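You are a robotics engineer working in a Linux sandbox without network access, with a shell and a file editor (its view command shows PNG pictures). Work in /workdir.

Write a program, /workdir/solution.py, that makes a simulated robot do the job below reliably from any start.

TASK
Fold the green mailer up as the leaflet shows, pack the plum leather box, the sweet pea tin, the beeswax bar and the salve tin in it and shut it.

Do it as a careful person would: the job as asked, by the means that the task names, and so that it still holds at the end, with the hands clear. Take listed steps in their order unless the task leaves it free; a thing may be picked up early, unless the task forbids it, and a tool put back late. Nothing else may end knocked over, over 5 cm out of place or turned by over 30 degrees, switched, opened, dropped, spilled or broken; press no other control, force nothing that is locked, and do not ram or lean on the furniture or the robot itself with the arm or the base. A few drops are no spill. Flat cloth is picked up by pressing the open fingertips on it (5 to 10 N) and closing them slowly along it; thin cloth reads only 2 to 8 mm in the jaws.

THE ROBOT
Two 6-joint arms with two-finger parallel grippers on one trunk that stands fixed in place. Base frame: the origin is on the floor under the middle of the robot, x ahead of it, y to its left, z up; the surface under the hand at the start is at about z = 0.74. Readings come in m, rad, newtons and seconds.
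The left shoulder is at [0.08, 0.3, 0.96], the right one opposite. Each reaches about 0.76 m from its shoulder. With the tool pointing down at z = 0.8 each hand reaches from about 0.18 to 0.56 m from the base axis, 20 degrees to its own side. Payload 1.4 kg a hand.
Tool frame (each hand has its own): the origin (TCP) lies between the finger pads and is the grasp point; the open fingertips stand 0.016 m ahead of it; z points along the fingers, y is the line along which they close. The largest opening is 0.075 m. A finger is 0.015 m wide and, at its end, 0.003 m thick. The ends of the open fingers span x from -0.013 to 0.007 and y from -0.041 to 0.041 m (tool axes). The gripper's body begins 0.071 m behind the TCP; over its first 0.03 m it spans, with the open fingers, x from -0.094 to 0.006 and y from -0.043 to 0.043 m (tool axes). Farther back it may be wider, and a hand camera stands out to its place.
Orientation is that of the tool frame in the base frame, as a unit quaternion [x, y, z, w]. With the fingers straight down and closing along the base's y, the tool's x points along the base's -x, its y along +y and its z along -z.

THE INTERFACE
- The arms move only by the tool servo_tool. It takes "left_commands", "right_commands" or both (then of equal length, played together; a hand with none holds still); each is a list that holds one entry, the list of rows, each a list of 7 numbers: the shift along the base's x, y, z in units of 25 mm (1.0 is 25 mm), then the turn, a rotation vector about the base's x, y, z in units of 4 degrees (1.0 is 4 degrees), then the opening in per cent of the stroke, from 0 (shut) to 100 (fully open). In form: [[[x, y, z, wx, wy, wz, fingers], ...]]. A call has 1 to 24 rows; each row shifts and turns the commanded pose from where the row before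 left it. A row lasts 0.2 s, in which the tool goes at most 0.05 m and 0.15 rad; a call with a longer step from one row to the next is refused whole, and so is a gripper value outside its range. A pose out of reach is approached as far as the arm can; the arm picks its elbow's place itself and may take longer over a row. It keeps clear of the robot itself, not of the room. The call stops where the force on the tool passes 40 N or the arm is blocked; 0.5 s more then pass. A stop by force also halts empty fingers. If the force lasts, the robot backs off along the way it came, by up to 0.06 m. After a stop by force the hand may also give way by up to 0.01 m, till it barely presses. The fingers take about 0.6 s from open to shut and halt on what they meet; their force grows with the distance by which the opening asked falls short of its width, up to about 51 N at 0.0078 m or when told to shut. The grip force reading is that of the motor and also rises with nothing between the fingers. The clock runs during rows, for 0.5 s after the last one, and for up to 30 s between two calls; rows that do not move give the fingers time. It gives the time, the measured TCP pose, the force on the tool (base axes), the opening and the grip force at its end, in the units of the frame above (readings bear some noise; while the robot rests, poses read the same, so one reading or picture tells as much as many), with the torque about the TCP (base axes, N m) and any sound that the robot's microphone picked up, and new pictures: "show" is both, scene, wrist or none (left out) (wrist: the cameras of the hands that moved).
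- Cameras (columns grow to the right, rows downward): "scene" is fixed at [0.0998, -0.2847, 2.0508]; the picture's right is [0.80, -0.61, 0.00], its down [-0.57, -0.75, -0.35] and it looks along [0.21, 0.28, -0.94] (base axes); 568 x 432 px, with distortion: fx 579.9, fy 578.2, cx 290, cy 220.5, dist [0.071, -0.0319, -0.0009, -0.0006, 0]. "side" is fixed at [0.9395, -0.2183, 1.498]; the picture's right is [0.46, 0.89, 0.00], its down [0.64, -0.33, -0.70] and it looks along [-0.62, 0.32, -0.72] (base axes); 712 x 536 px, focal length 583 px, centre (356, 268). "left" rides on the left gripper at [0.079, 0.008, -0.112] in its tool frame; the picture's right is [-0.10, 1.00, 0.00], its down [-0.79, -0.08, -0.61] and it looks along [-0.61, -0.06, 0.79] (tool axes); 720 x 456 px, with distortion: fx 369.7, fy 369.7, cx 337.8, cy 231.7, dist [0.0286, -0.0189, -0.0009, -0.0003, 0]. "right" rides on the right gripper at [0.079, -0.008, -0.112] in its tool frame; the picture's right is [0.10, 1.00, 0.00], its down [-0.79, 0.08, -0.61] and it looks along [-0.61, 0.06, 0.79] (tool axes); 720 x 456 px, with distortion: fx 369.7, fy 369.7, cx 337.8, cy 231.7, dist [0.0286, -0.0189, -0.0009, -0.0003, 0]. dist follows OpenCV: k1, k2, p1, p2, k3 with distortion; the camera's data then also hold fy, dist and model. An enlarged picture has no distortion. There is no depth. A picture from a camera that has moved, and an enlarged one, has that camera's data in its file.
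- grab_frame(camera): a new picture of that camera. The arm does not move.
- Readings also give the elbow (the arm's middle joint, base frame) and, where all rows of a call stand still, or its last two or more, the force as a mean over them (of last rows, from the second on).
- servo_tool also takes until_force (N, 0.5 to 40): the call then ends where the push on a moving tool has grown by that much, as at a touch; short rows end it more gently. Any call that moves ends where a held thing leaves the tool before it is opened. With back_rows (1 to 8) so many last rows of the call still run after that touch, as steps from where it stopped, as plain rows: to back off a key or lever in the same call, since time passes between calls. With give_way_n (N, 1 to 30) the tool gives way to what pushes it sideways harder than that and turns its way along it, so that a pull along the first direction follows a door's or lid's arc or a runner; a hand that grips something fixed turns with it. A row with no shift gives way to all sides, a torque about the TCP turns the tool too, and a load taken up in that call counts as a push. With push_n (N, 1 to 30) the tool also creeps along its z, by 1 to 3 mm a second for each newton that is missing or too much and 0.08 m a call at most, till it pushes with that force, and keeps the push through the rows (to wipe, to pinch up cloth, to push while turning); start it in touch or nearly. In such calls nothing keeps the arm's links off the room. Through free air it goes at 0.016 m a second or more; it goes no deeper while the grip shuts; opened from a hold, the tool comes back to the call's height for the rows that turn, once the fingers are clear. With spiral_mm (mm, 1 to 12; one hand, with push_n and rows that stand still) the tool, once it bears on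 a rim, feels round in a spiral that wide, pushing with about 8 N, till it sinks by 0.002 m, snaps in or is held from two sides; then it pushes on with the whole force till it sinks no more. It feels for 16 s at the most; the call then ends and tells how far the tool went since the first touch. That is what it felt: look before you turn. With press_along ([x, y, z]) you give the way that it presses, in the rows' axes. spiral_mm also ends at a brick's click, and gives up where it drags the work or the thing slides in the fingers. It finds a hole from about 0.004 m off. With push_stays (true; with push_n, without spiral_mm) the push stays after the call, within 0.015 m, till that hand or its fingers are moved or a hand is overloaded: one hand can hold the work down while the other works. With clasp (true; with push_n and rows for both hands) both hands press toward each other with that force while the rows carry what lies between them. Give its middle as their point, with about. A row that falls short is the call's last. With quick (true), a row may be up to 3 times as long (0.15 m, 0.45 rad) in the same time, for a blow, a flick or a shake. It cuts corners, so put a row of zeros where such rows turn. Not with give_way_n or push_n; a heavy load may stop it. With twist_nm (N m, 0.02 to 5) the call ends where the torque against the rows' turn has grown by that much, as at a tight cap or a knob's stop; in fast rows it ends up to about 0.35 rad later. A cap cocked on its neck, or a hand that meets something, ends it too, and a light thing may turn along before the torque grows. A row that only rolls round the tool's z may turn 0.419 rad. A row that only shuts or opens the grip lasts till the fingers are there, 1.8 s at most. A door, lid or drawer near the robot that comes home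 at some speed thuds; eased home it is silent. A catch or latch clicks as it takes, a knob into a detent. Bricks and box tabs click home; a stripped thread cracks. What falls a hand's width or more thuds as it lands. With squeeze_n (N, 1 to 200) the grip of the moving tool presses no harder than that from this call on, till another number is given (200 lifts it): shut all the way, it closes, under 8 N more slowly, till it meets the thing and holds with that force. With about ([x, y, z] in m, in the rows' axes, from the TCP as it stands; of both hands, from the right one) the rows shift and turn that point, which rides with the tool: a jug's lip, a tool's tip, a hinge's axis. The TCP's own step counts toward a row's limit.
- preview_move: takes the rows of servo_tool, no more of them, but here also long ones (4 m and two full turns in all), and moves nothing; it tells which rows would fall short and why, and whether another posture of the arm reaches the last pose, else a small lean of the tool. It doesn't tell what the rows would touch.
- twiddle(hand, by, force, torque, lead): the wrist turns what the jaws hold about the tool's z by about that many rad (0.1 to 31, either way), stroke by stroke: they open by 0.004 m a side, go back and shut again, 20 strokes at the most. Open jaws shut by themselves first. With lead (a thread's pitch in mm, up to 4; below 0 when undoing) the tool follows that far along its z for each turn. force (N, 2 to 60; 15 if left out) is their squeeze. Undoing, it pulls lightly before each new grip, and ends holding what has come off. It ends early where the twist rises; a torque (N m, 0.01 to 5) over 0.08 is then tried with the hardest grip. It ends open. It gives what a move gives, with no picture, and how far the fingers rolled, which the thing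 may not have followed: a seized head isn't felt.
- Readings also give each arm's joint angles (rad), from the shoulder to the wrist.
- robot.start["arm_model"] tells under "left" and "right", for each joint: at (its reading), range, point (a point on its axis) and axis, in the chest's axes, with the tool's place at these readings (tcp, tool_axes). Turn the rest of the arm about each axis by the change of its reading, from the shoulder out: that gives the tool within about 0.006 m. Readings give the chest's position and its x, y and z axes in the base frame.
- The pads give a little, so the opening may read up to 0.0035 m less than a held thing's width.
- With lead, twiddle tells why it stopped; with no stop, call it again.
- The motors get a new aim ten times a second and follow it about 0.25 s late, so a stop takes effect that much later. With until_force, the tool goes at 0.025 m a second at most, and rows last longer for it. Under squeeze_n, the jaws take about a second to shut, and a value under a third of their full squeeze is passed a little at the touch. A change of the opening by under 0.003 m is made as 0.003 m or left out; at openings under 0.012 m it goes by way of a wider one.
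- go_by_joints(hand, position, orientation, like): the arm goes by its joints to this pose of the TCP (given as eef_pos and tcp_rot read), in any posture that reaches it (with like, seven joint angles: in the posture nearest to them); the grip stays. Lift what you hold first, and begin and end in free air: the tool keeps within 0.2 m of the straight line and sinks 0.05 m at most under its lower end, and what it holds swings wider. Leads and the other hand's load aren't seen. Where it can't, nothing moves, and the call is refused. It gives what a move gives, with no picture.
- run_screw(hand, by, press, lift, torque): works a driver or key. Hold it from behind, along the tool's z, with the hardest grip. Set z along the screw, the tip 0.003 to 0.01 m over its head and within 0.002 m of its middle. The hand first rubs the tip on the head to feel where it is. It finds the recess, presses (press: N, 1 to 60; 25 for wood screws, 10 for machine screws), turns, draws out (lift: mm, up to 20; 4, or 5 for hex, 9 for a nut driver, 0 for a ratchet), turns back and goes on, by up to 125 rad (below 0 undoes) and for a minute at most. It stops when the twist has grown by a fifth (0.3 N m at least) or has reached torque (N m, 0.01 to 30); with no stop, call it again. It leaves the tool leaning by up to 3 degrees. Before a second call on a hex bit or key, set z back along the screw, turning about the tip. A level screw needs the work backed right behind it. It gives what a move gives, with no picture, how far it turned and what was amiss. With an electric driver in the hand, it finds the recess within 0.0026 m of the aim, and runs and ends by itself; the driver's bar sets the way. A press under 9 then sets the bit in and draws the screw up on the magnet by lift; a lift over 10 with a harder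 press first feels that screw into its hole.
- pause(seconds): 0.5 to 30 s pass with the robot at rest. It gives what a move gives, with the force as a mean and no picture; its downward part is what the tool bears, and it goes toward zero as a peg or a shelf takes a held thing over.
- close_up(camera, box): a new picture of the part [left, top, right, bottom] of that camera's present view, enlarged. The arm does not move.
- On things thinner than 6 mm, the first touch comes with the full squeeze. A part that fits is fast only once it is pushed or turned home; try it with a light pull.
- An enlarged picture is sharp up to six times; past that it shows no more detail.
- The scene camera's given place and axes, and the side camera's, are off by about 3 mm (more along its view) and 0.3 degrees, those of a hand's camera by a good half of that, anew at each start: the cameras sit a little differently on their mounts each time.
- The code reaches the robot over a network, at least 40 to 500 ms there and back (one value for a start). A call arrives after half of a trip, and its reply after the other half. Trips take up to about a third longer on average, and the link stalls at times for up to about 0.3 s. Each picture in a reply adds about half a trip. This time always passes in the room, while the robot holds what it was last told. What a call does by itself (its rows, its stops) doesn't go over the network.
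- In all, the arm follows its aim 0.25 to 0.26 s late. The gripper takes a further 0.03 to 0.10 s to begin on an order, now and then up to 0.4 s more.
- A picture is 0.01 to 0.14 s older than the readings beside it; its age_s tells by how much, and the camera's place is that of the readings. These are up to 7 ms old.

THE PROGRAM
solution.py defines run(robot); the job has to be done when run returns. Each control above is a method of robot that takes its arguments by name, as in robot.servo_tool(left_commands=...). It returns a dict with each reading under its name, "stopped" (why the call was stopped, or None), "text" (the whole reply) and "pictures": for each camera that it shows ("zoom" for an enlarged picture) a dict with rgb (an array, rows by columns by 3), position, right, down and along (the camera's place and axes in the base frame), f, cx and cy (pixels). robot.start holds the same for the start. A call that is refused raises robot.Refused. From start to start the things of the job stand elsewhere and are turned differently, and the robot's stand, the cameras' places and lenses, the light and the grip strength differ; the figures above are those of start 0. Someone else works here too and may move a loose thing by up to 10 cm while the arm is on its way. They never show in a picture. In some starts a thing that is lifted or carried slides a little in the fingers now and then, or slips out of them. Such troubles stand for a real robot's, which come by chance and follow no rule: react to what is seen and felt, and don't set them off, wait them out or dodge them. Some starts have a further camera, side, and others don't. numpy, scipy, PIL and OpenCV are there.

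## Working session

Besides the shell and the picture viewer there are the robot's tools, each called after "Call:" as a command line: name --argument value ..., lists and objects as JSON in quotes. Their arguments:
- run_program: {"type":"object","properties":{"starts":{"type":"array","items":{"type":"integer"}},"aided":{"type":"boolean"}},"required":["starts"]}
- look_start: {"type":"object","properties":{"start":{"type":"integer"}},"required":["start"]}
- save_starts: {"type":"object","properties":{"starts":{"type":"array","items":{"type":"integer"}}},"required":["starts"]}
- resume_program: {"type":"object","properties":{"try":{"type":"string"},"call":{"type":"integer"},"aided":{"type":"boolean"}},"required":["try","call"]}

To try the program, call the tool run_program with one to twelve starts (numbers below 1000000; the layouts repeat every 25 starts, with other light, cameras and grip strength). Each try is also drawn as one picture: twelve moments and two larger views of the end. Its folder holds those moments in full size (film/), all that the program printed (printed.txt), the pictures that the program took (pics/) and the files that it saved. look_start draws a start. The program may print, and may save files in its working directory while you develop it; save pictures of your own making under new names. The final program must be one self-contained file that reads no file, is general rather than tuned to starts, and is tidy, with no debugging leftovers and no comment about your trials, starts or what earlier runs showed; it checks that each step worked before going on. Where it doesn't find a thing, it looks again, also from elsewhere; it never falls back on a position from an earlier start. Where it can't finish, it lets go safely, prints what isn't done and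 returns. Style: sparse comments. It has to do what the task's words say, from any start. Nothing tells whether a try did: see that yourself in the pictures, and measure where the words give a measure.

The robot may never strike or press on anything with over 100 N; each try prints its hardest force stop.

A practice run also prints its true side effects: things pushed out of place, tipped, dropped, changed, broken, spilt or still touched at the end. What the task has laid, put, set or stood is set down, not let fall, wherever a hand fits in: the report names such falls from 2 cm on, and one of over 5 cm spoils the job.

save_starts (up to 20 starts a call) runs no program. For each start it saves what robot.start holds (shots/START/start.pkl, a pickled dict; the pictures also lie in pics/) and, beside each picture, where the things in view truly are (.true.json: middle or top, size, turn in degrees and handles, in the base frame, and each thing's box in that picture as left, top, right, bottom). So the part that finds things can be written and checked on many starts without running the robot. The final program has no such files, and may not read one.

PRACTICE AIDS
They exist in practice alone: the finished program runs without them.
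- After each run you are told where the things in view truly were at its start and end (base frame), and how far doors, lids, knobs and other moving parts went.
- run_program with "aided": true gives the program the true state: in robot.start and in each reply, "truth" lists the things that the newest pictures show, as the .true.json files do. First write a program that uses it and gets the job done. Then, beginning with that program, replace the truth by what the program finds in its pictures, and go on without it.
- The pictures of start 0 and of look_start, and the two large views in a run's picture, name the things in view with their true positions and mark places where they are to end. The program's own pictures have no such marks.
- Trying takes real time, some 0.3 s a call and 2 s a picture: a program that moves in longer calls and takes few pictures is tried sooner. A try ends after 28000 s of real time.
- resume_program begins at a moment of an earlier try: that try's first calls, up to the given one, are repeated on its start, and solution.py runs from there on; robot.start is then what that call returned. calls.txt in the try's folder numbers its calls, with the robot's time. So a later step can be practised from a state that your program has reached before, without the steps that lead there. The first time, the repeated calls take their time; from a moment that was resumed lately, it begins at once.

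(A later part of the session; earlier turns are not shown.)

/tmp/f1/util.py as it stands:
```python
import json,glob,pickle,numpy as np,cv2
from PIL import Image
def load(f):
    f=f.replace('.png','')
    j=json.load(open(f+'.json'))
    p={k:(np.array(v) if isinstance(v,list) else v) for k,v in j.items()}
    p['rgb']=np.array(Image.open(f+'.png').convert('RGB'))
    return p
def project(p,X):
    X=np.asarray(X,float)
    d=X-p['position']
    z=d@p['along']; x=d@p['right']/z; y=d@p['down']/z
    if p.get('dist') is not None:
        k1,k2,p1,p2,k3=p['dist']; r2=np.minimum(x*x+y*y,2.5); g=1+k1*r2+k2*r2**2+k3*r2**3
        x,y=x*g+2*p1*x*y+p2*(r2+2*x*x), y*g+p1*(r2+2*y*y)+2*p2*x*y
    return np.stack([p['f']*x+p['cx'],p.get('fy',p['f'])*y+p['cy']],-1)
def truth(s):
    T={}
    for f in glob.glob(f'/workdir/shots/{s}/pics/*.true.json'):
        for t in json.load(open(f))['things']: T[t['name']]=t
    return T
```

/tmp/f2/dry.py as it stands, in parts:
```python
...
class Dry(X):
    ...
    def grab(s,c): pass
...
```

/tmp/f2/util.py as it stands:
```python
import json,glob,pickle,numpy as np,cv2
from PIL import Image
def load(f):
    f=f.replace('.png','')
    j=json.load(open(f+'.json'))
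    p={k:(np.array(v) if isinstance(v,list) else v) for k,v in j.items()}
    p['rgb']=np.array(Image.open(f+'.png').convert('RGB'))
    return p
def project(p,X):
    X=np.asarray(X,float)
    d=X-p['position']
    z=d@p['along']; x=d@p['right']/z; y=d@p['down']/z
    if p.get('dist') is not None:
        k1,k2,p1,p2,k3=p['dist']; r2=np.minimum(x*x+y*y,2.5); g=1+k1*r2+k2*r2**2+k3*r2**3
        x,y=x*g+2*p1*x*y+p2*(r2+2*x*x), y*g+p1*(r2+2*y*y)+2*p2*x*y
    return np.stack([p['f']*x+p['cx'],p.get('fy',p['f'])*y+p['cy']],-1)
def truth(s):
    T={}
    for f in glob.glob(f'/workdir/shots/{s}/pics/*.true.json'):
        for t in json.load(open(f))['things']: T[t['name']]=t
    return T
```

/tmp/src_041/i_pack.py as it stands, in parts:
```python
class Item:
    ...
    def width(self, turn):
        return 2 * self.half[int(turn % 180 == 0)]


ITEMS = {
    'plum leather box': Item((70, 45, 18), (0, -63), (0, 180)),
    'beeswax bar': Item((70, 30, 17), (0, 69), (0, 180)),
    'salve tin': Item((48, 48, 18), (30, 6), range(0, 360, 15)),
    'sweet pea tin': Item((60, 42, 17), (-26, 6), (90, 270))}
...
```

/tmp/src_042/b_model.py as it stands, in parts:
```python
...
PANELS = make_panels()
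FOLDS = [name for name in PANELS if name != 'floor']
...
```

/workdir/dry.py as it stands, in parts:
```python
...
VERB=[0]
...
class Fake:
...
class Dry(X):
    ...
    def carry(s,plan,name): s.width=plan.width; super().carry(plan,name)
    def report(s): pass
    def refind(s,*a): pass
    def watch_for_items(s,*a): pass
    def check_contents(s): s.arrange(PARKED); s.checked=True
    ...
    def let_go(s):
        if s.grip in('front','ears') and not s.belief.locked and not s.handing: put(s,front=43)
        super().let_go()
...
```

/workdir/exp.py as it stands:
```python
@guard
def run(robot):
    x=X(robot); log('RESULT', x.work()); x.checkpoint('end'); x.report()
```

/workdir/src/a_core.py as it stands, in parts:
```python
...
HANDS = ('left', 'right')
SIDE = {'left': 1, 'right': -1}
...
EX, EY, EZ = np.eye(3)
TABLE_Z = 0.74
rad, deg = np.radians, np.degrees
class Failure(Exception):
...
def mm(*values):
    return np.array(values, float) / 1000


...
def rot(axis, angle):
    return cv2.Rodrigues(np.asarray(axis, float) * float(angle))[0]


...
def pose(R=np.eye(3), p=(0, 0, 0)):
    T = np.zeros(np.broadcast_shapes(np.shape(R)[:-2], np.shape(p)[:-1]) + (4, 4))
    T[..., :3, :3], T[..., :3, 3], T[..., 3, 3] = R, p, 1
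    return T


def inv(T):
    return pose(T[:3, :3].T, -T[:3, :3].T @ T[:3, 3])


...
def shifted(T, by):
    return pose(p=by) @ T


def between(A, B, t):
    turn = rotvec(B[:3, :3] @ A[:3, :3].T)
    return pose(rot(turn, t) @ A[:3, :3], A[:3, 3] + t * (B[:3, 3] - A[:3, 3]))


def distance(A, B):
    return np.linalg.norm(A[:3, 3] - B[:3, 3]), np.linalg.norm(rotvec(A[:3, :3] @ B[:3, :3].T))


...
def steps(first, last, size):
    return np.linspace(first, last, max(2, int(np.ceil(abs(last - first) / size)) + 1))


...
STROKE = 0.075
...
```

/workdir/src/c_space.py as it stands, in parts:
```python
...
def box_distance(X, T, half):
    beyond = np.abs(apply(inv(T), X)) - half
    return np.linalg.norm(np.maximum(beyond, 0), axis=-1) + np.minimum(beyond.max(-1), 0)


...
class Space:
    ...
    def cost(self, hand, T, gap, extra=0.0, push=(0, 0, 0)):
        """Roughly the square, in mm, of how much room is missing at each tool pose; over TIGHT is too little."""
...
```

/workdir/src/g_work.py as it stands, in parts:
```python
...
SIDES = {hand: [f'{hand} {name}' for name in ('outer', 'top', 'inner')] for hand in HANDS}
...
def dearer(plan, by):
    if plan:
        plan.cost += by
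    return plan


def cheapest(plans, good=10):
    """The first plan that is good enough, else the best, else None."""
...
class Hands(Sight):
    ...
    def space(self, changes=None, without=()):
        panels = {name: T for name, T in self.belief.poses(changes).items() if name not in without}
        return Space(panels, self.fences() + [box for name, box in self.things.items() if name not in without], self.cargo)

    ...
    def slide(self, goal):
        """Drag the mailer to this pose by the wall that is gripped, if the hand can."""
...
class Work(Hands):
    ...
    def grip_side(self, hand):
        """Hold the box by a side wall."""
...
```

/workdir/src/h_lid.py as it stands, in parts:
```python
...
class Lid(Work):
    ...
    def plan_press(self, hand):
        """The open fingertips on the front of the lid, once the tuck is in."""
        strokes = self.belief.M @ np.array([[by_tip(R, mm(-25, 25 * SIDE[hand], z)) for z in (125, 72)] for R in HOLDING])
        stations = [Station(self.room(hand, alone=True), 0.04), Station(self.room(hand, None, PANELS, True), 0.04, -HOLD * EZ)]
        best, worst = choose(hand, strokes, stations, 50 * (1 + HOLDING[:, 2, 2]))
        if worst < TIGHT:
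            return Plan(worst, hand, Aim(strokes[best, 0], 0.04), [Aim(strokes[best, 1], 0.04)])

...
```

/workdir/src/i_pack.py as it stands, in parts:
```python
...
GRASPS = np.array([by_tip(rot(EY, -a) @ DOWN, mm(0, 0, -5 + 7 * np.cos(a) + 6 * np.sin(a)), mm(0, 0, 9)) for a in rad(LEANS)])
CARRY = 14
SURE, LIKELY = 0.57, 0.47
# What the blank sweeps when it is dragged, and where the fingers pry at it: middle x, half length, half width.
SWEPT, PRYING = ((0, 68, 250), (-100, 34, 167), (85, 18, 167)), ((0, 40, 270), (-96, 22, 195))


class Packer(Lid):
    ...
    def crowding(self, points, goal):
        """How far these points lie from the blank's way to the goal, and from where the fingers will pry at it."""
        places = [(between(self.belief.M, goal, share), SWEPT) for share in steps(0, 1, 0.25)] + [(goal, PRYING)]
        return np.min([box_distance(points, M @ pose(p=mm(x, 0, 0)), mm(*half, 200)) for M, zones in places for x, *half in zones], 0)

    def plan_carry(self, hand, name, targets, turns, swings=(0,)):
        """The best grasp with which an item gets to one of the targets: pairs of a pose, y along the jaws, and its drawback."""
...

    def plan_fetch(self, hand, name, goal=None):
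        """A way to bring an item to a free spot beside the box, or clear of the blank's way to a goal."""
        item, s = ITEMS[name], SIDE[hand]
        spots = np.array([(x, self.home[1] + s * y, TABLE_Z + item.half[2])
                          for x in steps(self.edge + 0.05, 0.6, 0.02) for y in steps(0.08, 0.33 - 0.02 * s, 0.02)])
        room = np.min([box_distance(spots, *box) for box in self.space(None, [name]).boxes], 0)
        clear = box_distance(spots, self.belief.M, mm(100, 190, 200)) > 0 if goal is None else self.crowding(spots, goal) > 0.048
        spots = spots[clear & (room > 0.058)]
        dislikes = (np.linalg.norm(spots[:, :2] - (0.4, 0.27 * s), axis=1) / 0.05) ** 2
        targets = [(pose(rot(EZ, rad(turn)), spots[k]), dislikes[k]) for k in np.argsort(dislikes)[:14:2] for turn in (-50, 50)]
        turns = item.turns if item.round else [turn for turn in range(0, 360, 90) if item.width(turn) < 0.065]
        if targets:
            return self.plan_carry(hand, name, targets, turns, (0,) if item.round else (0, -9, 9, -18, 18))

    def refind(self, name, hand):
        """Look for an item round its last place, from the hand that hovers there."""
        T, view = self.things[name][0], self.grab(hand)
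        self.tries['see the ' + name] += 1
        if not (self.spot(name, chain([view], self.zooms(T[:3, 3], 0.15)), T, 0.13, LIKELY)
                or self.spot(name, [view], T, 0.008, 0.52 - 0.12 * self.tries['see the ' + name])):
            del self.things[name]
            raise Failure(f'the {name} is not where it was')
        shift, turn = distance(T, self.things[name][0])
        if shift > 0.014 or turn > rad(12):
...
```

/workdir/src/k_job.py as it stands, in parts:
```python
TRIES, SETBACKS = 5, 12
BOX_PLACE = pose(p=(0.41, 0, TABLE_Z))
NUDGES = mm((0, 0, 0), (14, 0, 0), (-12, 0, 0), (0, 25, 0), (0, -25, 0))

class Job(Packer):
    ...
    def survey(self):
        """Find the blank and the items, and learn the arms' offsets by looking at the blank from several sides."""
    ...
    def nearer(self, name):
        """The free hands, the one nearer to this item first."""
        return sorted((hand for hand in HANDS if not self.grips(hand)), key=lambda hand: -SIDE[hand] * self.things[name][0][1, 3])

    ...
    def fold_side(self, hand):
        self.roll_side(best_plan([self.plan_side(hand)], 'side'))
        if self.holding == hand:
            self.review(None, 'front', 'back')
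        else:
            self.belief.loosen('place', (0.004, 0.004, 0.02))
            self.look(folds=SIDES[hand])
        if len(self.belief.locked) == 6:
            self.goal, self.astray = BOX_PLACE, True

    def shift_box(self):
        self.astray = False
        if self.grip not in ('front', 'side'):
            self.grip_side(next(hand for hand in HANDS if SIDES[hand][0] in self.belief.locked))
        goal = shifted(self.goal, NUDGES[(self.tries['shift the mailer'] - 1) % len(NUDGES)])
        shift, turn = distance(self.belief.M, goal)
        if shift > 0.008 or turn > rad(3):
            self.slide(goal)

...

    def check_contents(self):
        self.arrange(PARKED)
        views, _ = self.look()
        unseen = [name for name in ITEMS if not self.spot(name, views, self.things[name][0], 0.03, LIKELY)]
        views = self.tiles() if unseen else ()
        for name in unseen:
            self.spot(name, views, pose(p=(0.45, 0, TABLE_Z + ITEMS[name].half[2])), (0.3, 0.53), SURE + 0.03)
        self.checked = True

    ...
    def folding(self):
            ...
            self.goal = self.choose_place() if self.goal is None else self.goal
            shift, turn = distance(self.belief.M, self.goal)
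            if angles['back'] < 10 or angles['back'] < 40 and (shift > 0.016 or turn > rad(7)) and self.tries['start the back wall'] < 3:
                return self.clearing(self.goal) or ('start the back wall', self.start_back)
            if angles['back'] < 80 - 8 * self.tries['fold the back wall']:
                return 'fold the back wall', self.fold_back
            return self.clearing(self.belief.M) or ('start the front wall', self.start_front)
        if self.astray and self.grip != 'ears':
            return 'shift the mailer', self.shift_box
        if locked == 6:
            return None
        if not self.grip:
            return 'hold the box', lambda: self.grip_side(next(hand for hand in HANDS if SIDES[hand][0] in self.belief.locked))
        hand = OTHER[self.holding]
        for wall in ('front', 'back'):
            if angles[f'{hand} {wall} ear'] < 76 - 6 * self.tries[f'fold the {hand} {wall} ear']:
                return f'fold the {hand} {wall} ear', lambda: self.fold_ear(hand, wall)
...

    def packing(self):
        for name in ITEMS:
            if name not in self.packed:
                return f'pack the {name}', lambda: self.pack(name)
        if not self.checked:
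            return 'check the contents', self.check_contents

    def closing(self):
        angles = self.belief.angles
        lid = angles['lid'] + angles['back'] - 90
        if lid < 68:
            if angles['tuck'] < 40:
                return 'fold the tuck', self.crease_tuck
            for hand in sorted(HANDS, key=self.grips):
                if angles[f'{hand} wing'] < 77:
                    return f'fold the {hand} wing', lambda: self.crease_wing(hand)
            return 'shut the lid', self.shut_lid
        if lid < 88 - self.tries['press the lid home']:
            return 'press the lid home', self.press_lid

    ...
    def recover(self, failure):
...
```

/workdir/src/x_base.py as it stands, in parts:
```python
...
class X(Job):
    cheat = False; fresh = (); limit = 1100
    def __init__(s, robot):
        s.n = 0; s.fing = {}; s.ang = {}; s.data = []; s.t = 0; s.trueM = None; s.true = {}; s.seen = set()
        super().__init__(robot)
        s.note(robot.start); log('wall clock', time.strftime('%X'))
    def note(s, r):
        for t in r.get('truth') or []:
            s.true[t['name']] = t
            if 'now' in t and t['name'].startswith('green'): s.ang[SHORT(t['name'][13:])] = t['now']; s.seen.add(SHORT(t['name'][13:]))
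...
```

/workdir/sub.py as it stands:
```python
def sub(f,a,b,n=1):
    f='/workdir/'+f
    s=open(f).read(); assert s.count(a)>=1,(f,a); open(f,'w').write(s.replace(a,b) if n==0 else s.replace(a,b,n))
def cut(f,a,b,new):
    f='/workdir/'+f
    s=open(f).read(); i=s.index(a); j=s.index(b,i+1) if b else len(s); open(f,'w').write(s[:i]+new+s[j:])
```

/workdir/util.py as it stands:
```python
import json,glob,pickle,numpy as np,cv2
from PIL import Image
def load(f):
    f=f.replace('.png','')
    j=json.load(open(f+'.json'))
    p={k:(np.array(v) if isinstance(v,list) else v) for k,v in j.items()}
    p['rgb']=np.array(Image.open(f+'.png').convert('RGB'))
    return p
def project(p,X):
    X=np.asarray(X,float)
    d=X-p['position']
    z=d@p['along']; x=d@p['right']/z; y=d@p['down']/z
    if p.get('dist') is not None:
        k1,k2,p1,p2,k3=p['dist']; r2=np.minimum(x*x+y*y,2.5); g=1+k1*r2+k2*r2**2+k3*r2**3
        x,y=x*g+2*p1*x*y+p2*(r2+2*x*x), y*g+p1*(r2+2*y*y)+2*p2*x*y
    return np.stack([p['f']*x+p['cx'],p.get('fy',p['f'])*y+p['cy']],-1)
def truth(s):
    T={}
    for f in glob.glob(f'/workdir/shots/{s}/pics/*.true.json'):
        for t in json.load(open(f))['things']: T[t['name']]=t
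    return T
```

View /workdir/pics/a.png

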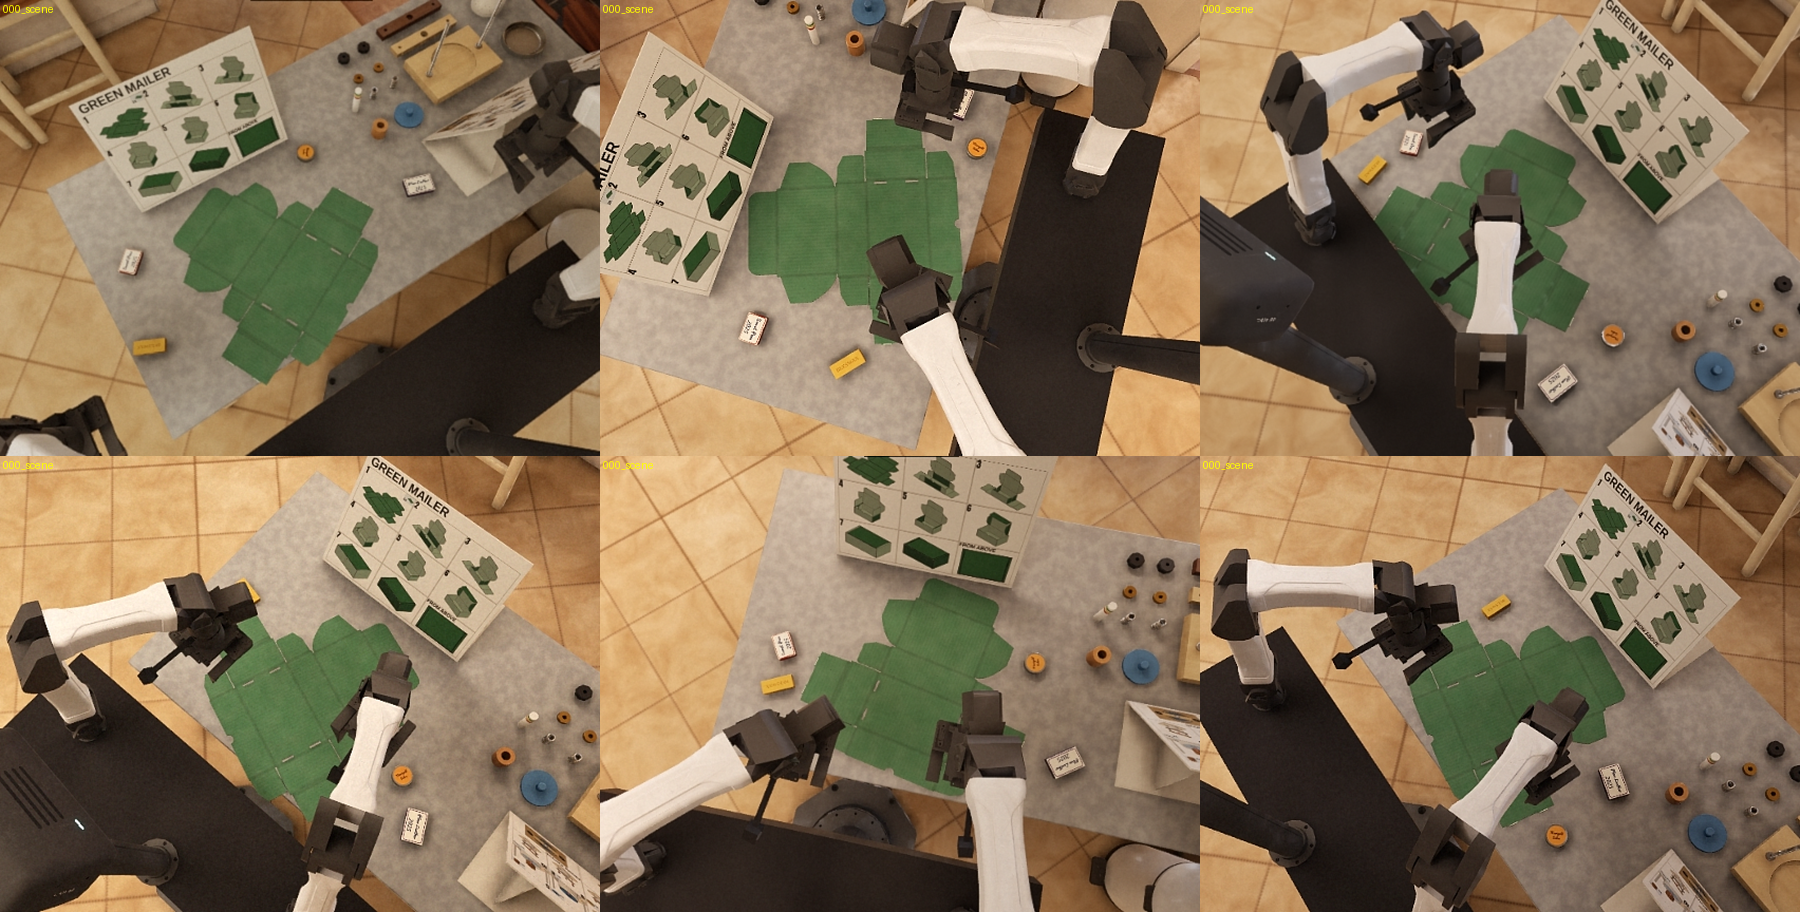

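```bash
cd /workdir; python3 - <<'EOF'
from sub import *
p='src/i_pack.py'
cut(p,'    def plan_fetch','    def refind','''    def plan_fetch(self, hand, name, goal=None):
        """A way to bring an item to a free spot from which it can be packed: beside the box, or clear of the blank's way to a goal."""
        item, s = ITEMS[name], SIDE[hand]
        spots = np.array([(x, self.home[1] + s * y, TABLE_Z + item.half[2])
                          for x in steps(self.edge + 0.05, 0.6, 0.02) for y in steps(0.08, 0.33 - 0.02 * s, 0.02)])
        room = np.min([box_distance(spots, *box) for box in self.space(None, [name]).boxes], 0)
        clear = box_distance(spots, self.belief.M, mm(100, 170, 200)) > 0 if goal is None else self.crowding(spots, goal) > 0.048
        spots = spots[clear & (room > 0.058)]
        if not len(spots):
            return None
        ready = np.concatenate([pose(rot(EZ, rad(turn)), spots) for turn in range(-60, 61, 30)])
        later, gap = self.room(hand, None if goal is None else BUILT, [name], True), min(item.width(item.turns[0]) + 0.022, STROKE)
        tight = sum(later.cost(hand, ready @ GRASPS[5] @ pose(p=-back * EZ), gap, 0.004) for back in (0, 0.06))
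        dislikes = np.minimum(tight, 200 if goal is None else 30) + (np.linalg.norm(ready[:, :2, 3] - (0.4, 0.27 * s), axis=1) / 0.05) ** 2
        plans = []
        for offsets in ((0,), (90, -90)):
            turns = [turn + offsets[0] for turn in item.turns]
            if item.width(turns[0]) < 0.065 and not (item.round and plans):
                targets = [(ready[k] @ pose(rot(EZ, rad(offset))), dislikes[k]) for k in np.argsort(dislikes)[:24:2] for offset in offsets]
                plans.append(self.plan_carry(hand, name, targets, turns, (0,) if item.round else (0, -9, 9, -18, 18)))
        return cheapest(plans, 0)

''')
sub(p,"SURE, LIKELY = 0.57, 0.47\n","""SURE, LIKELY = 0.57, 0.47
BOX_PLACE = pose(p=(0.41, 0, TABLE_Z))
BUILT = {'floor': BOX_PLACE, **{name: 90 for name in FOLDS if 'lid' not in PANELS[name].chain}}
""")
k='src/k_job.py'
sub(k,"BOX_PLACE = pose(p=(0.41, 0, TABLE_Z))\n","")
cut(k,'    def shift_box','    def check_contents','''    def shift_box(self, goal):
        if self.grip not in ('front', 'side'):
            self.grip_side(next(hand for hand in HANDS if SIDES[hand][0] in self.belief.locked))
        self.slide(goal)

    def nudge_box(self):
        self.astray = False
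        self.shift_box(shifted(self.goal, NUDGES[(self.tries['shift the mailer'] - 1) % len(NUDGES)]))

    def centre_box(self):
        """Slide the box to the middle, as far as the items beside it allow."""
        self.goal = BOX_PLACE
        for share in (1, 0.75, 0.5, 0.25):
            goal = between(self.belief.M, BOX_PLACE, share)
            if all(abs(T[1, 3] - goal[1, 3]) > 0.21 or (goal - self.belief.M)[1, 3] * T[1, 3] < 0
                   for name, (T, _) in self.things.items() if name not in self.packed):
                shift, turn = distance(self.belief.M, goal)
                return self.shift_box(goal) if shift > 0.012 or turn > rad(4) else None

    def pack(self):
        """Pack an item; failing that, bring one nearer; failing that, slide the box away from one."""
        self.let_go()
        names, M = [name for name in ITEMS if name not in self.packed], self.belief.M
        found = []
        for planner, extra, which in ((self.plan_pack, 0, 0), (self.plan_fetch, 25, 0), (self.plan_pack, 0, 1)):
            for name in names:
                T = inv(M) @ self.things[name][0]
                plan = dearer(planner(self.nearer(name)[which], name), extra + 40 * bool(extra) * self.tries['fetch ' + name])
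                if not plan and np.all(np.abs(T[:2, 3]) < (0.06, 0.1)):
                    self.packed[name] = T
                    return
                found += [(plan, name)] * bool(plan)
                if plan and plan.cost < 30 + extra:
                    break
            else:
                continue
            break
        if not found:
            return self.shift_box(shifted(M, -0.04 * np.sign((self.things[names[0]][0] - M)[1, 3]) * EY))
        plan, name = min(found, key=lambda pair: pair[0].cost)
        self.tries['fetch ' + name] += not plan.boxed
        self.checked = False
        self.carry(plan, name)

''')
sub(k,'''        if len(self.belief.locked) == 6:
            self.goal, self.astray = BOX_PLACE, True
''','')
sub(k,"return 'shift the mailer', self.shift_box","return 'shift the mailer', self.nudge_box")
cut(k,'    def packing(self)','    def closing','''    def packing(self):
        if not self.tries['centre the box']:
            return 'centre the box', self.centre_box
        if len(self.packed) < len(ITEMS):
            return f'pack item {len(self.packed) + 1} of {len(ITEMS)}', self.pack
        if not self.checked:
            return 'check the contents', self.check_contents
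        if not self.tries['centre the packed box']:
            return 'centre the packed box', self.centre_box

''')
sub(k,"NUDGES = mm((0, 0, 0), (14, 0, 0), (-12, 0, 0), (0, 25, 0), (0, -25, 0))","NUDGES = mm((8, 0, 0), (-8, 0, 0), (18, 0, 0), (0, 25, 0), (0, -25, 0))")
EOF
(python3 dry.py "range(0,25,2)" 0 0.001 > dry_a.txt 2>&1 &) ; timeout 575 python3 dry.py "range(1,25,2)" 0 0.001 > dry_b.txt 2>&1; cat dry_a.txt dry_b.txt | grep -v "wall clock" | cut -c1-600
```

```text
0 None t=536 cpu=33 ['pack item 3 of 4', 'pack item 4 of 4']
2 None t=520 cpu=32 []
4 None t=521 cpu=29 ['pack item 4 of 4']
6 None t=500 cpu=34 []
8 None t=542 cpu=27 ['move the beeswax bar aside']
10 None t=520 cpu=30 []
12 None t=524 cpu=31 ['pack item 4 of 4']
14 None t=539 cpu=23 ['pack item 3 of 4', 'pack item 4 of 4']
16 None t=517 cpu=37 ['move the salve tin aside']
18 None t=529 cpu=32 ['pack item 4 of 4']
20 None t=510 cpu=28 []
22 None t=503 cpu=36 []
1 None t=516 cpu=34 ['move the salve tin aside']
3 None t=517 cpu=33 ['pack item 4 of 4']
5 None t=505 cpu=29 []
7 None t=539 cpu=29 ['move the plum leather box aside', 'pack item 4 of 4']
9 None t=502 cpu=27 []
11 None t=528 cpu=33 ['move the salve tin aside']
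13 None t=545 cpu=26 ['move the beeswax bar aside']
15 None t=521 cpu=31 ['move the salve tin aside']
17 None t=546 cpu=39 ['pack item 4 of 4']
19 None t=536 cpu=25 ['pack item 3 of 4', 'pack item 4 of 4']
21 None t=517 cpu=25 ['pack item 4 of 4']
23 None t=547 cpu=40 ['move the beeswax bar aside', 'pack item 4 of 4']
```

```bash
cd /workdir; tail -1 dry_a.txt; cat > t1b.py <<'EOF'
from dry import *
VERB[0]=1
class Seeing(Dry):
    refind=X.refind; watch_for_items=X.watch_for_items; check_contents=X.check_contents
    def call(s,control,camera=None,**k):
        p=s.robot.start['pictures'][camera]
        return {'pictures':{camera:p,'zoom':p}}
    def look(s,cameras=None,folds=()):
        return [s.grab('scene')],np.array([50.,50.])
st=int(sys.argv[1])
w=Seeing(Fake(st)); w.rng=None
for n,t in truth(st).items(): w.true[n]=t
w.tries['find the mailer']=1
c=time.process_time(); w.survey(); print('cpu',time.process_time()-c, w.things.keys(), w.home, w.edge)
for n in w.things:
    try: w.refind(n,'left')
    except Failure as e: print(e); break
w.watch_for_items(np.array([.35,.27,.74]))
if len(w.things)==4: w.check_contents()
w.holding=None; w.recover(Failure('x'))
print(w.plan_press('left'))
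EOF
python3 t1b.py 17 2>&1 | cut -c1-220 | tail -60
```

```text
24 None t=534 cpu=41 ['pack item 4 of 4']
wall clock 07:19:32
   seek plum leather box [(0.68, [-2, 3, 0, 1])]
   seek beeswax bar [(0.75, [-4, 1, 0, 0])]
   seek salve tin [(0.85, [-1, 1, 0, 35])]
   seek sweet pea tin [(0.68, [-1, 1, 0, 2])]
cpu 12.087641848 dict_keys(['plum leather box', 'beeswax bar', 'salve tin', 'sweet pea tin']) [0.419 0.081 0.74 ] 0.2261596798408847
   spot plum leather box left 0.0 [-2, 3, 0, 1]
   spot plum leather box scene 0.01 [33, -41, 0, 22]
   spot plum leather box side 0.23 [50, -145, 0, 80]
   spot plum leather box left 0.0 [-2, 3, 0, 1]
the plum leather box is not where it was
<dry.Plan object at 0x7f66d430aa50>
```

```bash
cd /workdir; sed -i 's/limit = 1100/limit = 950/' src/x_base.py; ./mk.sh exp.py
```

```text
(no output)
```

Call:
run_program --starts '[0,1,3,5,7,8,13,16,17,20,22,23]' --aided true

```text
start 0: the program ran to its end; ended at 226 s after 101 calls; force stops 0; side effects: none; picture: runs/042_start0/film.png
truly, at the start (base frame, m): green mailer middle [0.307, 0.091, 0.741], turned -65.0 degrees; plum leather box middle [0.274, -0.234, 0.749], turned 180.0 degrees; green mailer inside top [0.311, 0.093, 0.743], turned -65.0 degrees; sweet pea tin middle [0.347, 0.413, 0.748], turned -140.0 degrees; beeswax bar middle [0.235, 0.408, 0.748], turned -164.0 degrees; salve tin middle [0.429, -0.227, 0.749], turned 118.0 degrees; green mailer front wall middle [0.216, 0.05, 0.741], turned to 0.0 degrees (shut 90.0, open 0.0); green mailer right front ear middle [0.273, -0.073, 0.741], turned to -0.0 degrees (shut 90.0, open 0.0); green mailer right outer wall middle [0.366, -0.038, 0.741], turned to 0.0 degrees (shut 90.0, open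 0.0); green mailer left back ear middle [0.341, 0.255, 0.741], turned to 0.0 degrees (shut 90.0, open 0.0); green mailer right wall top middle [0.382, -0.072, 0.741], turned to 0.0 degrees (shut 90.0, open 0.0); green mailer left lid wing middle [0.439, 0.286, 0.741], turned to 0.0 degrees (shut 90.0, open 0.0); green mailer left wall top middle [0.232, 0.255, 0.741], turned to 0.0 degrees (shut 90.0, open 0.0); green mailer left inner wall middle [0.217, 0.289, 0.741], turned to 0.0 degrees (shut 90.0, open 0.0); green mailer left outer wall middle [0.248, 0.221, 0.741], turned to 0.0 degrees (shut 90.0, open 0.0); green mailer right inner wall middle [0.397, -0.106, 0.741], turned to 0.0 degrees (shut 90.0, open 0.0)
truly, at the end (base frame, m): green mailer middle [0.383, 0.095, 0.742], turned -90.0 degrees; plum leather box middle [0.274, -0.234, 0.749], turned 180.0 degrees; green mailer inside top [0.387, 0.095, 0.743], turned -90.0 degrees; sweet pea tin middle [0.347, 0.413, 0.748], turned -140.0 degrees; beeswax bar middle [0.235, 0.408, 0.748], turned -164.0 degrees; salve tin middle [0.429, -0.227, 0.749], turned 118.0 degrees; green mailer left inner wall middle [0.382, 0.312, 0.742], turned to -0.1 degrees (shut 90.0, open 0.0); green mailer left front ear middle [0.283, 0.23, 0.742], turned to 0.7 degrees (shut 90.0, open 0.0); green mailer left wall top middle [0.382, 0.275, 0.742], turned to 0.1 degrees (shut 90.0, open 0.0); green mailer left outer wall middle [0.382, 0.238, 0.741], turned to -0.0 degrees (shut 90.0, open 0.0); green mailer left back ear middle [0.477, 0.229, 0.761], turned to 18.5 degrees (shut 90.0, open 0.0); green mailer right inner wall middle [0.383, -0.122, 0.743], turned to 1.2 degrees (shut 90.0, open 0.0); green mailer front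 wall middle [0.282, 0.095, 0.742], turned to 0.0 degrees (shut 90.0, open 0.0); pusher block middle [0.55, -0.31, 0.76], turned 90.0 degrees; green mailer right wall top middle [0.383, -0.085, 0.742], turned to 1.1 degrees (shut 90.0, open 0.0); green mailer left lid wing middle [0.577, 0.218, 0.782], turned to 0.1 degrees (shut 90.0, open 0.0)
truly, parts that move: green mailer front wall turns from 90 (shut) to 0 (open) degrees: 0 at the start, 0 to 0.3 on the way, 0 at the end; green mailer right front ear turns from 90 (shut) to 0 (open) degrees: -0 at the start, -0 to 1.1 on the way, 0 at the end; green mailer right outer wall turns from 90 (shut) to 0 (open) degrees: 0 at the start, 0 to 0.7 on the way, 0.2 at the end; green mailer left back ear turns from 90 (shut) to 0 (open) degrees: 0 at the start, 0 to 43 on the way, 18.5 at the end; green mailer right wall top turns from 90 (shut) to 0 (open) degrees: 0 at the start, -0.7 to 1.1 on the way, 1.1 at the end; green mailer left lid wing turns from 90 (shut) to 0 (open) degrees: 0 at the start, 0 to 0.1 on the way, 0.1 at the end; green mailer left wall top turns from 90 (shut) to 0 (open) degrees: 0 at the start, 0 to 1 on the way, 0.1 at the end; green mailer left inner wall turns from 90 (shut) to 0 (open) degrees: 0 at the start, -0.1 to 0.2 on the way, -0.1 at the end

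start 1: the program ran to its end; ended at 256 s after 116 calls; force stops 0; side effects: none; picture: runs/042_start1/film.png
truly, at the start (base frame, m): green mailer middle [0.306, 0.019, 0.741], turned -115.0 degrees; plum leather box middle [0.306, -0.288, 0.749], turned 147.0 degrees; green mailer inside top [0.309, 0.017, 0.743], turned -115.0 degrees; sweet pea tin middle [0.523, 0.296, 0.748], turned 126.0 degrees; beeswax bar middle [0.272, 0.287, 0.748], turned 133.0 degrees; salve tin middle [0.419, -0.253, 0.749], turned -115.0 degrees; green mailer right back ear middle [0.34, -0.145, 0.741], turned to 0.0 degrees (shut 90.0, open 0.0); green mailer right lid wing middle [0.437, -0.176, 0.741], turned to 0.0 degrees (shut 90.0, open 0.0); green mailer right outer wall middle [0.246, -0.111, 0.741], turned to 0.0 degrees (shut 90.0, open 0.0); green mailer right wall top middle [0.231, -0.145, 0.741], turned to 0.0 degrees (shut 90.0, open 0.0); green mailer right inner wall middle [0.216, -0.178, 0.741], turned to 0.0 degrees (shut 90.0, open 0.0); green mailer back wall middle [0.397, -0.023, 0.741], turned to -0.0 degrees (shut 90.0, open 0.0); green mailer lid middle [0.487, -0.064, 0.741], turned to -0.0 degrees (shut 90.0, open 0.0); green mailer front wall middle [0.214, 0.06, 0.741], turned to 0.0 degrees (shut 90.0, open 0.0); green mailer left front ear middle [0.271, 0.183, 0.741], turned to -0.0 degrees (shut 90.0, open 0.0); green mailer left outer wall middle [0.365, 0.148, 0.741], turned to 0.0 degrees (shut 90.0, open 0.0)
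truly, at the end (base frame, m): green mailer middle [0.385, 0.007, 0.742], turned -94.0 degrees; plum leather box middle [0.306, -0.288, 0.749], turned 147.0 degrees; green mailer inside top [0.389, 0.007, 0.743], turned -94.0 degrees; sweet pea tin middle [0.523, 0.296, 0.748], turned 126.0 degrees; beeswax bar middle [0.272, 0.287, 0.748], turned 133.0 degrees; salve tin middle [0.402, -0.332, 0.749], turned -129.0 degrees; green mailer right inner wall middle [0.371, -0.209, 0.742], turned to -0.4 degrees (shut 90.0, open 0.0); green mailer left inner wall middle [0.398, 0.223, 0.742], turned to -0.1 degrees (shut 90.0, open 0.0); green mailer left wall top middle [0.396, 0.186, 0.742], turned to 0.1 degrees (shut 90.0, open 0.0); green mailer right wall top middle [0.373, -0.173, 0.742], turned to -0.2 degrees (shut 90.0, open 0.0); green mailer left front ear middle [0.294, 0.148, 0.742], turned to 1.0 degrees (shut 90.0, open 0.0); green mailer left outer wall middle [0.394, 0.149, 0.741], turned to -0.0 degrees (shut 90.0, open 0.0); green mailer right outer wall middle [0.375, -0.135, 0.742], turned to 0.4 degrees (shut 90.0, open 0.0); green mailer right front ear middle [0.277, -0.122, 0.742], turned to 0.1 degrees (shut 90.0, open 0.0); green mailer left back ear middle [0.488, 0.134, 0.76], turned to 19.7 degrees (shut 90.0, open 0.0); green mailer right back ear middle [0.474, -0.134, 0.75], turned to -1.0 degrees (shut 90.0, open 0.0)
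truly, parts that move: green mailer right back ear turns from 90 (shut) to 0 (open) degrees: 0 at the start, -1.2 to 0 on the way, -1 at the end; green mailer right lid wing turns from 90 (shut) to 0 (open) degrees: 0 at the start, 0 to 1.1 on the way, 1.1 at the end; green mailer right outer wall turns from 90 (shut) to 0 (open) degrees: 0 at the start, 0 to 0.6 on the way, 0.4 at the end; green mailer right wall top turns from 90 (shut) to 0 (open) degrees: 0 at the start, -0.5 to 0 on the way, -0.2 at the end; green mailer right inner wall turns from 90 (shut) to 0 (open) degrees: 0 at the start, -0.4 to 0 on the way, -0.4 at the end; green mailer back wall turns from 90 (shut) to 0 (open) degrees: -0 at the start, -0 to 56.9 on the way, 15.2 at the end; green mailer lid turns from 90 (shut) to 0 (open) degrees: -0 at the start, -0.9 to -0 on the way, -0.8 at the end; green mailer front wall turns from 90 (shut) to 0 (open) degrees: 0 at the start, 0 to 1.1 on the way, 1.1 at the end

start 3: the program ran to its end; ended at 632 s after 262 calls; force stops 0; side effects: none; picture: runs/042_start3/film.png
truly, at the start (base frame, m): green mailer middle [0.345, 0.069, 0.741], turned -101.0 degrees; plum leather box middle [0.273, -0.259, 0.749], turned 51.0 degrees; green mailer inside top [0.349, 0.068, 0.743], turned -101.0 degrees; sweet pea tin middle [0.563, 0.361, 0.748], turned 32.0 degrees; beeswax bar middle [0.267, 0.359, 0.748], turned 65.0 degrees; salve tin middle [0.377, -0.264, 0.749], turned -146.0 degrees; green mailer right front ear middle [0.223, -0.045, 0.741], turned to -0.0 degrees (shut 90.0, open 0.0); green mailer right outer wall middle [0.319, -0.071, 0.741], turned to 0.0 degrees (shut 90.0, open 0.0); green mailer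 left outer wall middle [0.372, 0.209, 0.741], turned to 0.0 degrees (shut 90.0, open 0.0); green mailer left front ear middle [0.273, 0.22, 0.741], turned to -0.0 degrees (shut 90.0, open 0.0); green mailer right wall top middle [0.312, -0.108, 0.741], turned to 0.0 degrees (shut 90.0, open 0.0); green mailer left wall top middle [0.379, 0.245, 0.741], turned to 0.0 degrees (shut 90.0, open 0.0); green mailer right inner wall middle [0.305, -0.144, 0.741], turned to 0.0 degrees (shut 90.0, open 0.0); green mailer left inner wall middle [0.386, 0.282, 0.741], turned to 0.0 degrees (shut 90.0, open 0.0); green mailer front wall middle [0.247, 0.088, 0.741], turned to 0.0 degrees (shut 90.0, open 0.0); green mailer left back ear middle [0.468, 0.183, 0.741], turned to 0.0 degrees (shut 90.0, open 0.0)
truly, at the end (base frame, m): green mailer middle [0.384, 0.064, 0.741], turned -83.0 degrees; plum leather box middle [0.273, -0.259, 0.749], turned 51.0 degrees; green mailer inside top [0.388, 0.064, 0.743], turned -83.0 degrees; sweet pea tin middle [0.563, 0.361, 0.748], turned 32.0 degrees; beeswax bar middle [0.267, 0.359, 0.748], turned 65.0 degrees; salve tin middle [0.377, -0.264, 0.749], turned -146.0 degrees; green mailer left front ear middle [0.309, 0.165, 0.785], turned to 80.9 degrees (shut 90.0, open 0.0); green mailer left inner wall middle [0.358, 0.279, 0.742], turned to -0.3 degrees (shut 90.0, open 0.0); green mailer left lid wing middle [0.47, 0.197, 0.87], turned to 15.7 degrees (shut 90.0, open 0.0); green mailer left wall top middle [0.362, 0.243, 0.742], turned to -0.3 degrees (shut 90.0, open 0.0); green mailer left outer wall middle [0.367, 0.205, 0.742], turned to 0.3 degrees (shut 90.0, open 0.0); green mailer left back ear middle [0.422, 0.171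, 0.783], turned to 96.3 degrees (shut 90.0, open 0.0); green mailer right inner wall middle [0.41, -0.151, 0.743], turned to 1.1 degrees (shut 90.0, open 0.0); green mailer right front ear middle [0.315, -0.08, 0.768], turned to 1.2 degrees (shut 90.0, open 0.0); green mailer right wall top middle [0.405, -0.115, 0.742], turned to 1.0 degrees (shut 90.0, open 0.0); green mailer front wall middle [0.298, 0.054, 0.768], turned to 53.1 degrees (shut 90.0, open 0.0)
truly, parts that move: green mailer right front ear turns from 90 (shut) to 0 (open) degrees: -0 at the start, -0 to 2.1 on the way, 1.2 at the end; green mailer right outer wall turns from 90 (shut) to 0 (open) degrees: 0 at the start, 0 to 2.2 on the way, 0.1 at the end; green mailer left outer wall turns from 90 (shut) to 0 (open) degrees: 0 at the start, -7.5 to 0.5 on the way, 0.3 at the end; green mailer left front ear turns from 90 (shut) to 0 (open) degrees: -0 at the start, -0 to 169.2 on the way, 80.9 at the end; green mailer right wall top turns from 90 (shut) to 0 (open) degrees: 0 at the start, 0 to 2.4 on the way, 1 at the end; green mailer left wall top turns from 90 (shut) to 0 (open) degrees: 0 at the start, -0.4 to 5.9 on the way, -0.3 at the end; green mailer right inner wall turns from 90 (shut) to 0 (open) degrees: 0 at the start, 0 to 2.1 on the way, 1.1 at the end; green mailer left inner wall turns from 90 (shut) to 0 (open) degrees: 0 at the start, -0.3 to 0.1 on the way, -0.3 at the end
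Could not brace the walls at this try: a hand was held up (stopped in row 15 (left hand): the arm was blocked; the commanded pose is now the measured one)
Could not raise the back wall at this try: a hand was held up (out of reach)
Could not brace the walls at this try: the mailer has moved
Could not brace the walls at this try: no hand can get at the ears
Could not brace the walls at this try: no hand can get at the ears
Could not brace the walls at this try: no hand can get at the ears

start 5: the program ran to its end; ended at 208 s after 102 calls; force stops 0; side effects: none; picture: runs/042_start5/film.png
truly, at the start (base frame, m): green mailer middle [0.435, -0.029, 0.741], turned -87.0 degrees; plum leather box middle [0.317, -0.266, 0.749], turned 168.0 degrees; green mailer inside top [0.439, -0.029, 0.743], turned -87.0 degrees; sweet pea tin middle [0.622, 0.295, 0.748], turned -74.0 degrees; beeswax bar middle [0.33, 0.32, 0.748], turned 165.0 degrees; salve tin middle [0.59, -0.34, 0.749], turned -118.0 degrees; green mailer right front ear middle [0.343, -0.169, 0.741], turned to -0.0 degrees (shut 90.0, open 0.0); green mailer right wall top middle [0.444, -0.209, 0.741], turned to 0.0 degrees (shut 90.0, open 0.0); green mailer right outer wall middle [0.442, -0.172, 0.741], turned to 0.0 degrees (shut 90.0, open 0.0); green mailer right inner wall middle [0.446, -0.246, 0.741], turned to 0.0 degrees (shut 90.0, open 0.0); green mailer left front ear middle [0.329, 0.1, 0.741], turned to -0.0 degrees (shut 90.0, open 0.0); green mailer left outer wall middle [0.427, 0.113, 0.741], turned to 0.0 degrees (shut 90.0, open 0.0); green mailer left wall top middle [0.425, 0.15, 0.741], turned to 0.0 degrees (shut 90.0, open 0.0); green mailer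 front wall middle [0.335, -0.035, 0.741], turned to 0.0 degrees (shut 90.0, open 0.0); green mailer right back ear middle [0.541, -0.159, 0.741], turned to 0.0 degrees (shut 90.0, open 0.0); green mailer left inner wall middle [0.423, 0.187, 0.741], turned to 0.0 degrees (shut 90.0, open 0.0)
truly, at the end (base frame, m): green mailer middle [0.408, -0.009, 0.742], turned -84.0 degrees; plum leather box middle [0.317, -0.266, 0.749], turned 168.0 degrees; green mailer inside top [0.412, -0.009, 0.743], turned -84.0 degrees; sweet pea tin middle [0.622, 0.295, 0.748], turned -74.0 degrees; beeswax bar middle [0.33, 0.32, 0.748], turned 165.0 degrees; salve tin middle [0.59, -0.34, 0.749], turned -118.0 degrees; green mailer left inner wall middle [0.385, 0.206, 0.743], turned to 1.1 degrees (shut 90.0, open 0.0); green mailer right inner wall middle [0.431, -0.225, 0.742], turned to -0.1 degrees (shut 90.0, open 0.0); green mailer right front ear middle [0.324, -0.154, 0.742], turned to 0.7 degrees (shut 90.0, open 0.0); green mailer left wall top middle [0.389, 0.169, 0.742], turned to 1.0 degrees (shut 90.0, open 0.0); green mailer right wall top middle [0.427, -0.188, 0.742], turned to 0.1 degrees (shut 90.0, open 0.0); green mailer right outer wall middle [0.423, -0.151, 0.741], turned to -0.0 degrees (shut 90.0, open 0.0); green mailer left front ear middle [0.295, 0.114, 0.742], turned to 1.4 degrees (shut 90.0, open 0.0); green mailer left outer wall middle [0.393, 0.132, 0.742], turned to 0.0 degrees (shut 90.0, open 0.0); green mailer left back ear middle [0.491, 0.135, 0.75], turned to -0.6 degrees (shut 90.0, open 0.0); green mailer right back ear middle [0.517, -0.132, 0.759], turned to 18.4 degrees (shut 90.0, open 0.0)
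truly, parts that move: green mailer right front ear turns from 90 (shut) to 0 (open) degrees: -0 at the start, -0 to 0.7 on the way, 0.7 at the end; green mailer right wall top turns from 90 (shut) to 0 (open) degrees: 0 at the start, 0 to 0.1 on the way, 0.1 at the end; green mailer right outer wall turns from 90 (shut) to 0 (open) degrees: 0 at the start, 0 to 0.4 on the way, -0 at the end; green mailer right inner wall turns from 90 (shut) to 0 (open) degrees: 0 at the start, -0.1 to 0 on the way, -0.1 at the end; green mailer left front ear turns from 90 (shut) to 0 (open) degrees: -0 at the start, -0 to 1.4 on the way, 1.4 at the end; green mailer left outer wall turns from 90 (shut) to 0 (open) degrees: 0 at the start, 0 to 0.8 on the way, 0 at the end; green mailer left wall top turns from 90 (shut) to 0 (open) degrees: 0 at the start, -0.8 to 1.1 on the way, 1 at the end; green mailer front wall turns from 90 (shut) to 0 (open) degrees: 0 at the start, 0 to 1.2 on the way, 1.1 at the end

start 7: the program ran to its end; ended at 238 s after 122 calls; force stops 0; side effects: none; picture: runs/042_start7/film.png
truly, at the start (base frame, m): green mailer middle [0.341, -0.006, 0.741], turned -101.0 degrees; plum leather box middle [0.475, -0.307, 0.749], turned -4.0 degrees; green mailer inside top [0.345, -0.007, 0.743], turned -101.0 degrees; sweet pea tin middle [0.507, 0.215, 0.748], turned 89.0 degrees; beeswax bar middle [0.261, 0.277, 0.748], turned -127.0 degrees; salve tin middle [0.59, -0.316, 0.749], turned -139.0 degrees; green mailer left front ear middle [0.27, 0.145, 0.741], turned to -0.0 degrees (shut 90.0, open 0.0); green mailer front wall middle [0.242, 0.013, 0.741], turned to 0.0 degrees (shut 90.0, open 0.0); green mailer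 left outer wall middle [0.368, 0.133, 0.741], turned to 0.0 degrees (shut 90.0, open 0.0); green mailer left wall top middle [0.376, 0.17, 0.741], turned to 0.0 degrees (shut 90.0, open 0.0); green mailer left inner wall middle [0.383, 0.206, 0.741], turned to 0.0 degrees (shut 90.0, open 0.0); green mailer left back ear middle [0.464, 0.107, 0.741], turned to 0.0 degrees (shut 90.0, open 0.0); green mailer right front ear middle [0.217, -0.12, 0.741], turned to -0.0 degrees (shut 90.0, open 0.0); green mailer back wall middle [0.44, -0.026, 0.741], turned to -0.0 degrees (shut 90.0, open 0.0); leaflet middle [0.371, -0.75, 0.873], turned 90.0 degrees; green mailer right inner wall middle [0.299, -0.219, 0.741], turned to 0.0 degrees (shut 90.0, open 0.0)
truly, at the end (base frame, m): green mailer middle [0.383, -0.015, 0.742], turned -88.0 degrees; plum leather box middle [0.475, -0.307, 0.749], turned -4.0 degrees; green mailer inside top [0.387, -0.015, 0.743], turned -88.0 degrees; sweet pea tin middle [0.479, 0.188, 0.748], turned 86.0 degrees; beeswax bar middle [0.261, 0.277, 0.748], turned -127.0 degrees; salve tin middle [0.59, -0.316, 0.749], turned -139.0 degrees; green mailer left inner wall middle [0.374, 0.201, 0.743], turned to 1.2 degrees (shut 90.0, open 0.0); green mailer right inner wall middle [0.391, -0.232, 0.742], turned to -0.1 degrees (shut 90.0, open 0.0); green mailer right wall top middle [0.39, -0.195, 0.742], turned to 0.1 degrees (shut 90.0, open 0.0); green mailer left wall top middle [0.376, 0.165, 0.742], turned to 1.1 degrees (shut 90.0, open 0.0); green mailer right front ear middle [0.289, -0.154, 0.742], turned to 0.6 degrees (shut 90.0, open 0.0); green mailer left front ear middle [0.278, 0.116, 0.742], turned to -0.0 degrees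 (shut 90.0, open 0.0); green mailer right outer wall middle [0.388, -0.157, 0.742], turned to -0.0 degrees (shut 90.0, open 0.0); green mailer left outer wall middle [0.377, 0.127, 0.742], turned to 0.3 degrees (shut 90.0, open 0.0); green mailer right back ear middle [0.484, -0.145, 0.759], turned to 16.0 degrees (shut 90.0, open 0.0); green mailer left back ear middle [0.476, 0.124, 0.75], turned to -1.0 degrees (shut 90.0, open 0.0)
truly, parts that move: green mailer left front ear turns from 90 (shut) to 0 (open) degrees: -0 at the start, -0 to -0 on the way, -0 at the end; green mailer front wall turns from 90 (shut) to 0 (open) degrees: 0 at the start, 0 to 0.3 on the way, 0.3 at the end; green mailer left outer wall turns from 90 (shut) to 0 (open) degrees: 0 at the start, -0.1 to 0.3 on the way, 0.3 at the end; green mailer left wall top turns from 90 (shut) to 0 (open) degrees: 0 at the start, -0.3 to 1.1 on the way, 1.1 at the end; green mailer left inner wall turns from 90 (shut) to 0 (open) degrees: 0 at the start, -0.2 to 1.2 on the way, 1.2 at the end; green mailer left back ear turns from 90 (shut) to 0 (open) degrees: 0 at the start, -1.1 to 1 on the way, -1 at the end; green mailer right front ear turns from 90 (shut) to 0 (open) degrees: -0 at the start, -0 to 1 on the way, 0.6 at the end; green mailer back wall turns from 90 (shut) to 0 (open) degrees: -0 at the start, -0 to 62.6 on the way, 16 at the end

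start 8: the program ran to its end; ended at 230 s after 115 calls; force stops 0; side effects: none; picture: runs/042_start8/film.png
truly, at the start (base frame, m): green mailer middle [0.434, -0.129, 0.741], turned -101.0 degrees; plum leather box middle [0.402, -0.475, 0.749], turned 125.0 degrees; green mailer inside top [0.437, -0.13, 0.743], turned -101.0 degrees; sweet pea tin middle [0.533, 0.19, 0.748], turned 30.0 degrees; beeswax bar middle [0.443, 0.182, 0.748], turned 116.0 degrees; salve tin middle [0.609, -0.376, 0.749], turned 17.0 degrees; green mailer right front ear middle [0.311, -0.243, 0.741], turned to -0.0 degrees (shut 90.0, open 0.0); green mailer left front ear middle [0.361, 0.022, 0.741], turned to -0.0 degrees (shut 90.0, open 0.0); green mailer right outer wall middle [0.407, -0.269, 0.741], turned to 0.0 degrees (shut 90.0, open 0.0); green mailer right wall top middle [0.4, -0.306, 0.741], turned to 0.0 degrees (shut 90.0, open 0.0); green mailer front wall middle [0.335, -0.11, 0.741], turned to 0.0 degrees (shut 90.0, open 0.0); green mailer right inner wall middle [0.393, -0.342, 0.741], turned to 0.0 degrees (shut 90.0, open 0.0); green mailer left outer wall middle [0.46, 0.011, 0.741], turned to 0.0 degrees (shut 90.0, open 0.0); green mailer left wall top middle [0.467, 0.048, 0.741], turned to 0.0 degrees (shut 90.0, open 0.0); green mailer right back ear middle [0.506, -0.28, 0.741], turned to 0.0 degrees (shut 90.0, open 0.0); green mailer left inner wall middle [0.474, 0.084, 0.741], turned to 0.0 degrees (shut 90.0, open 0.0)
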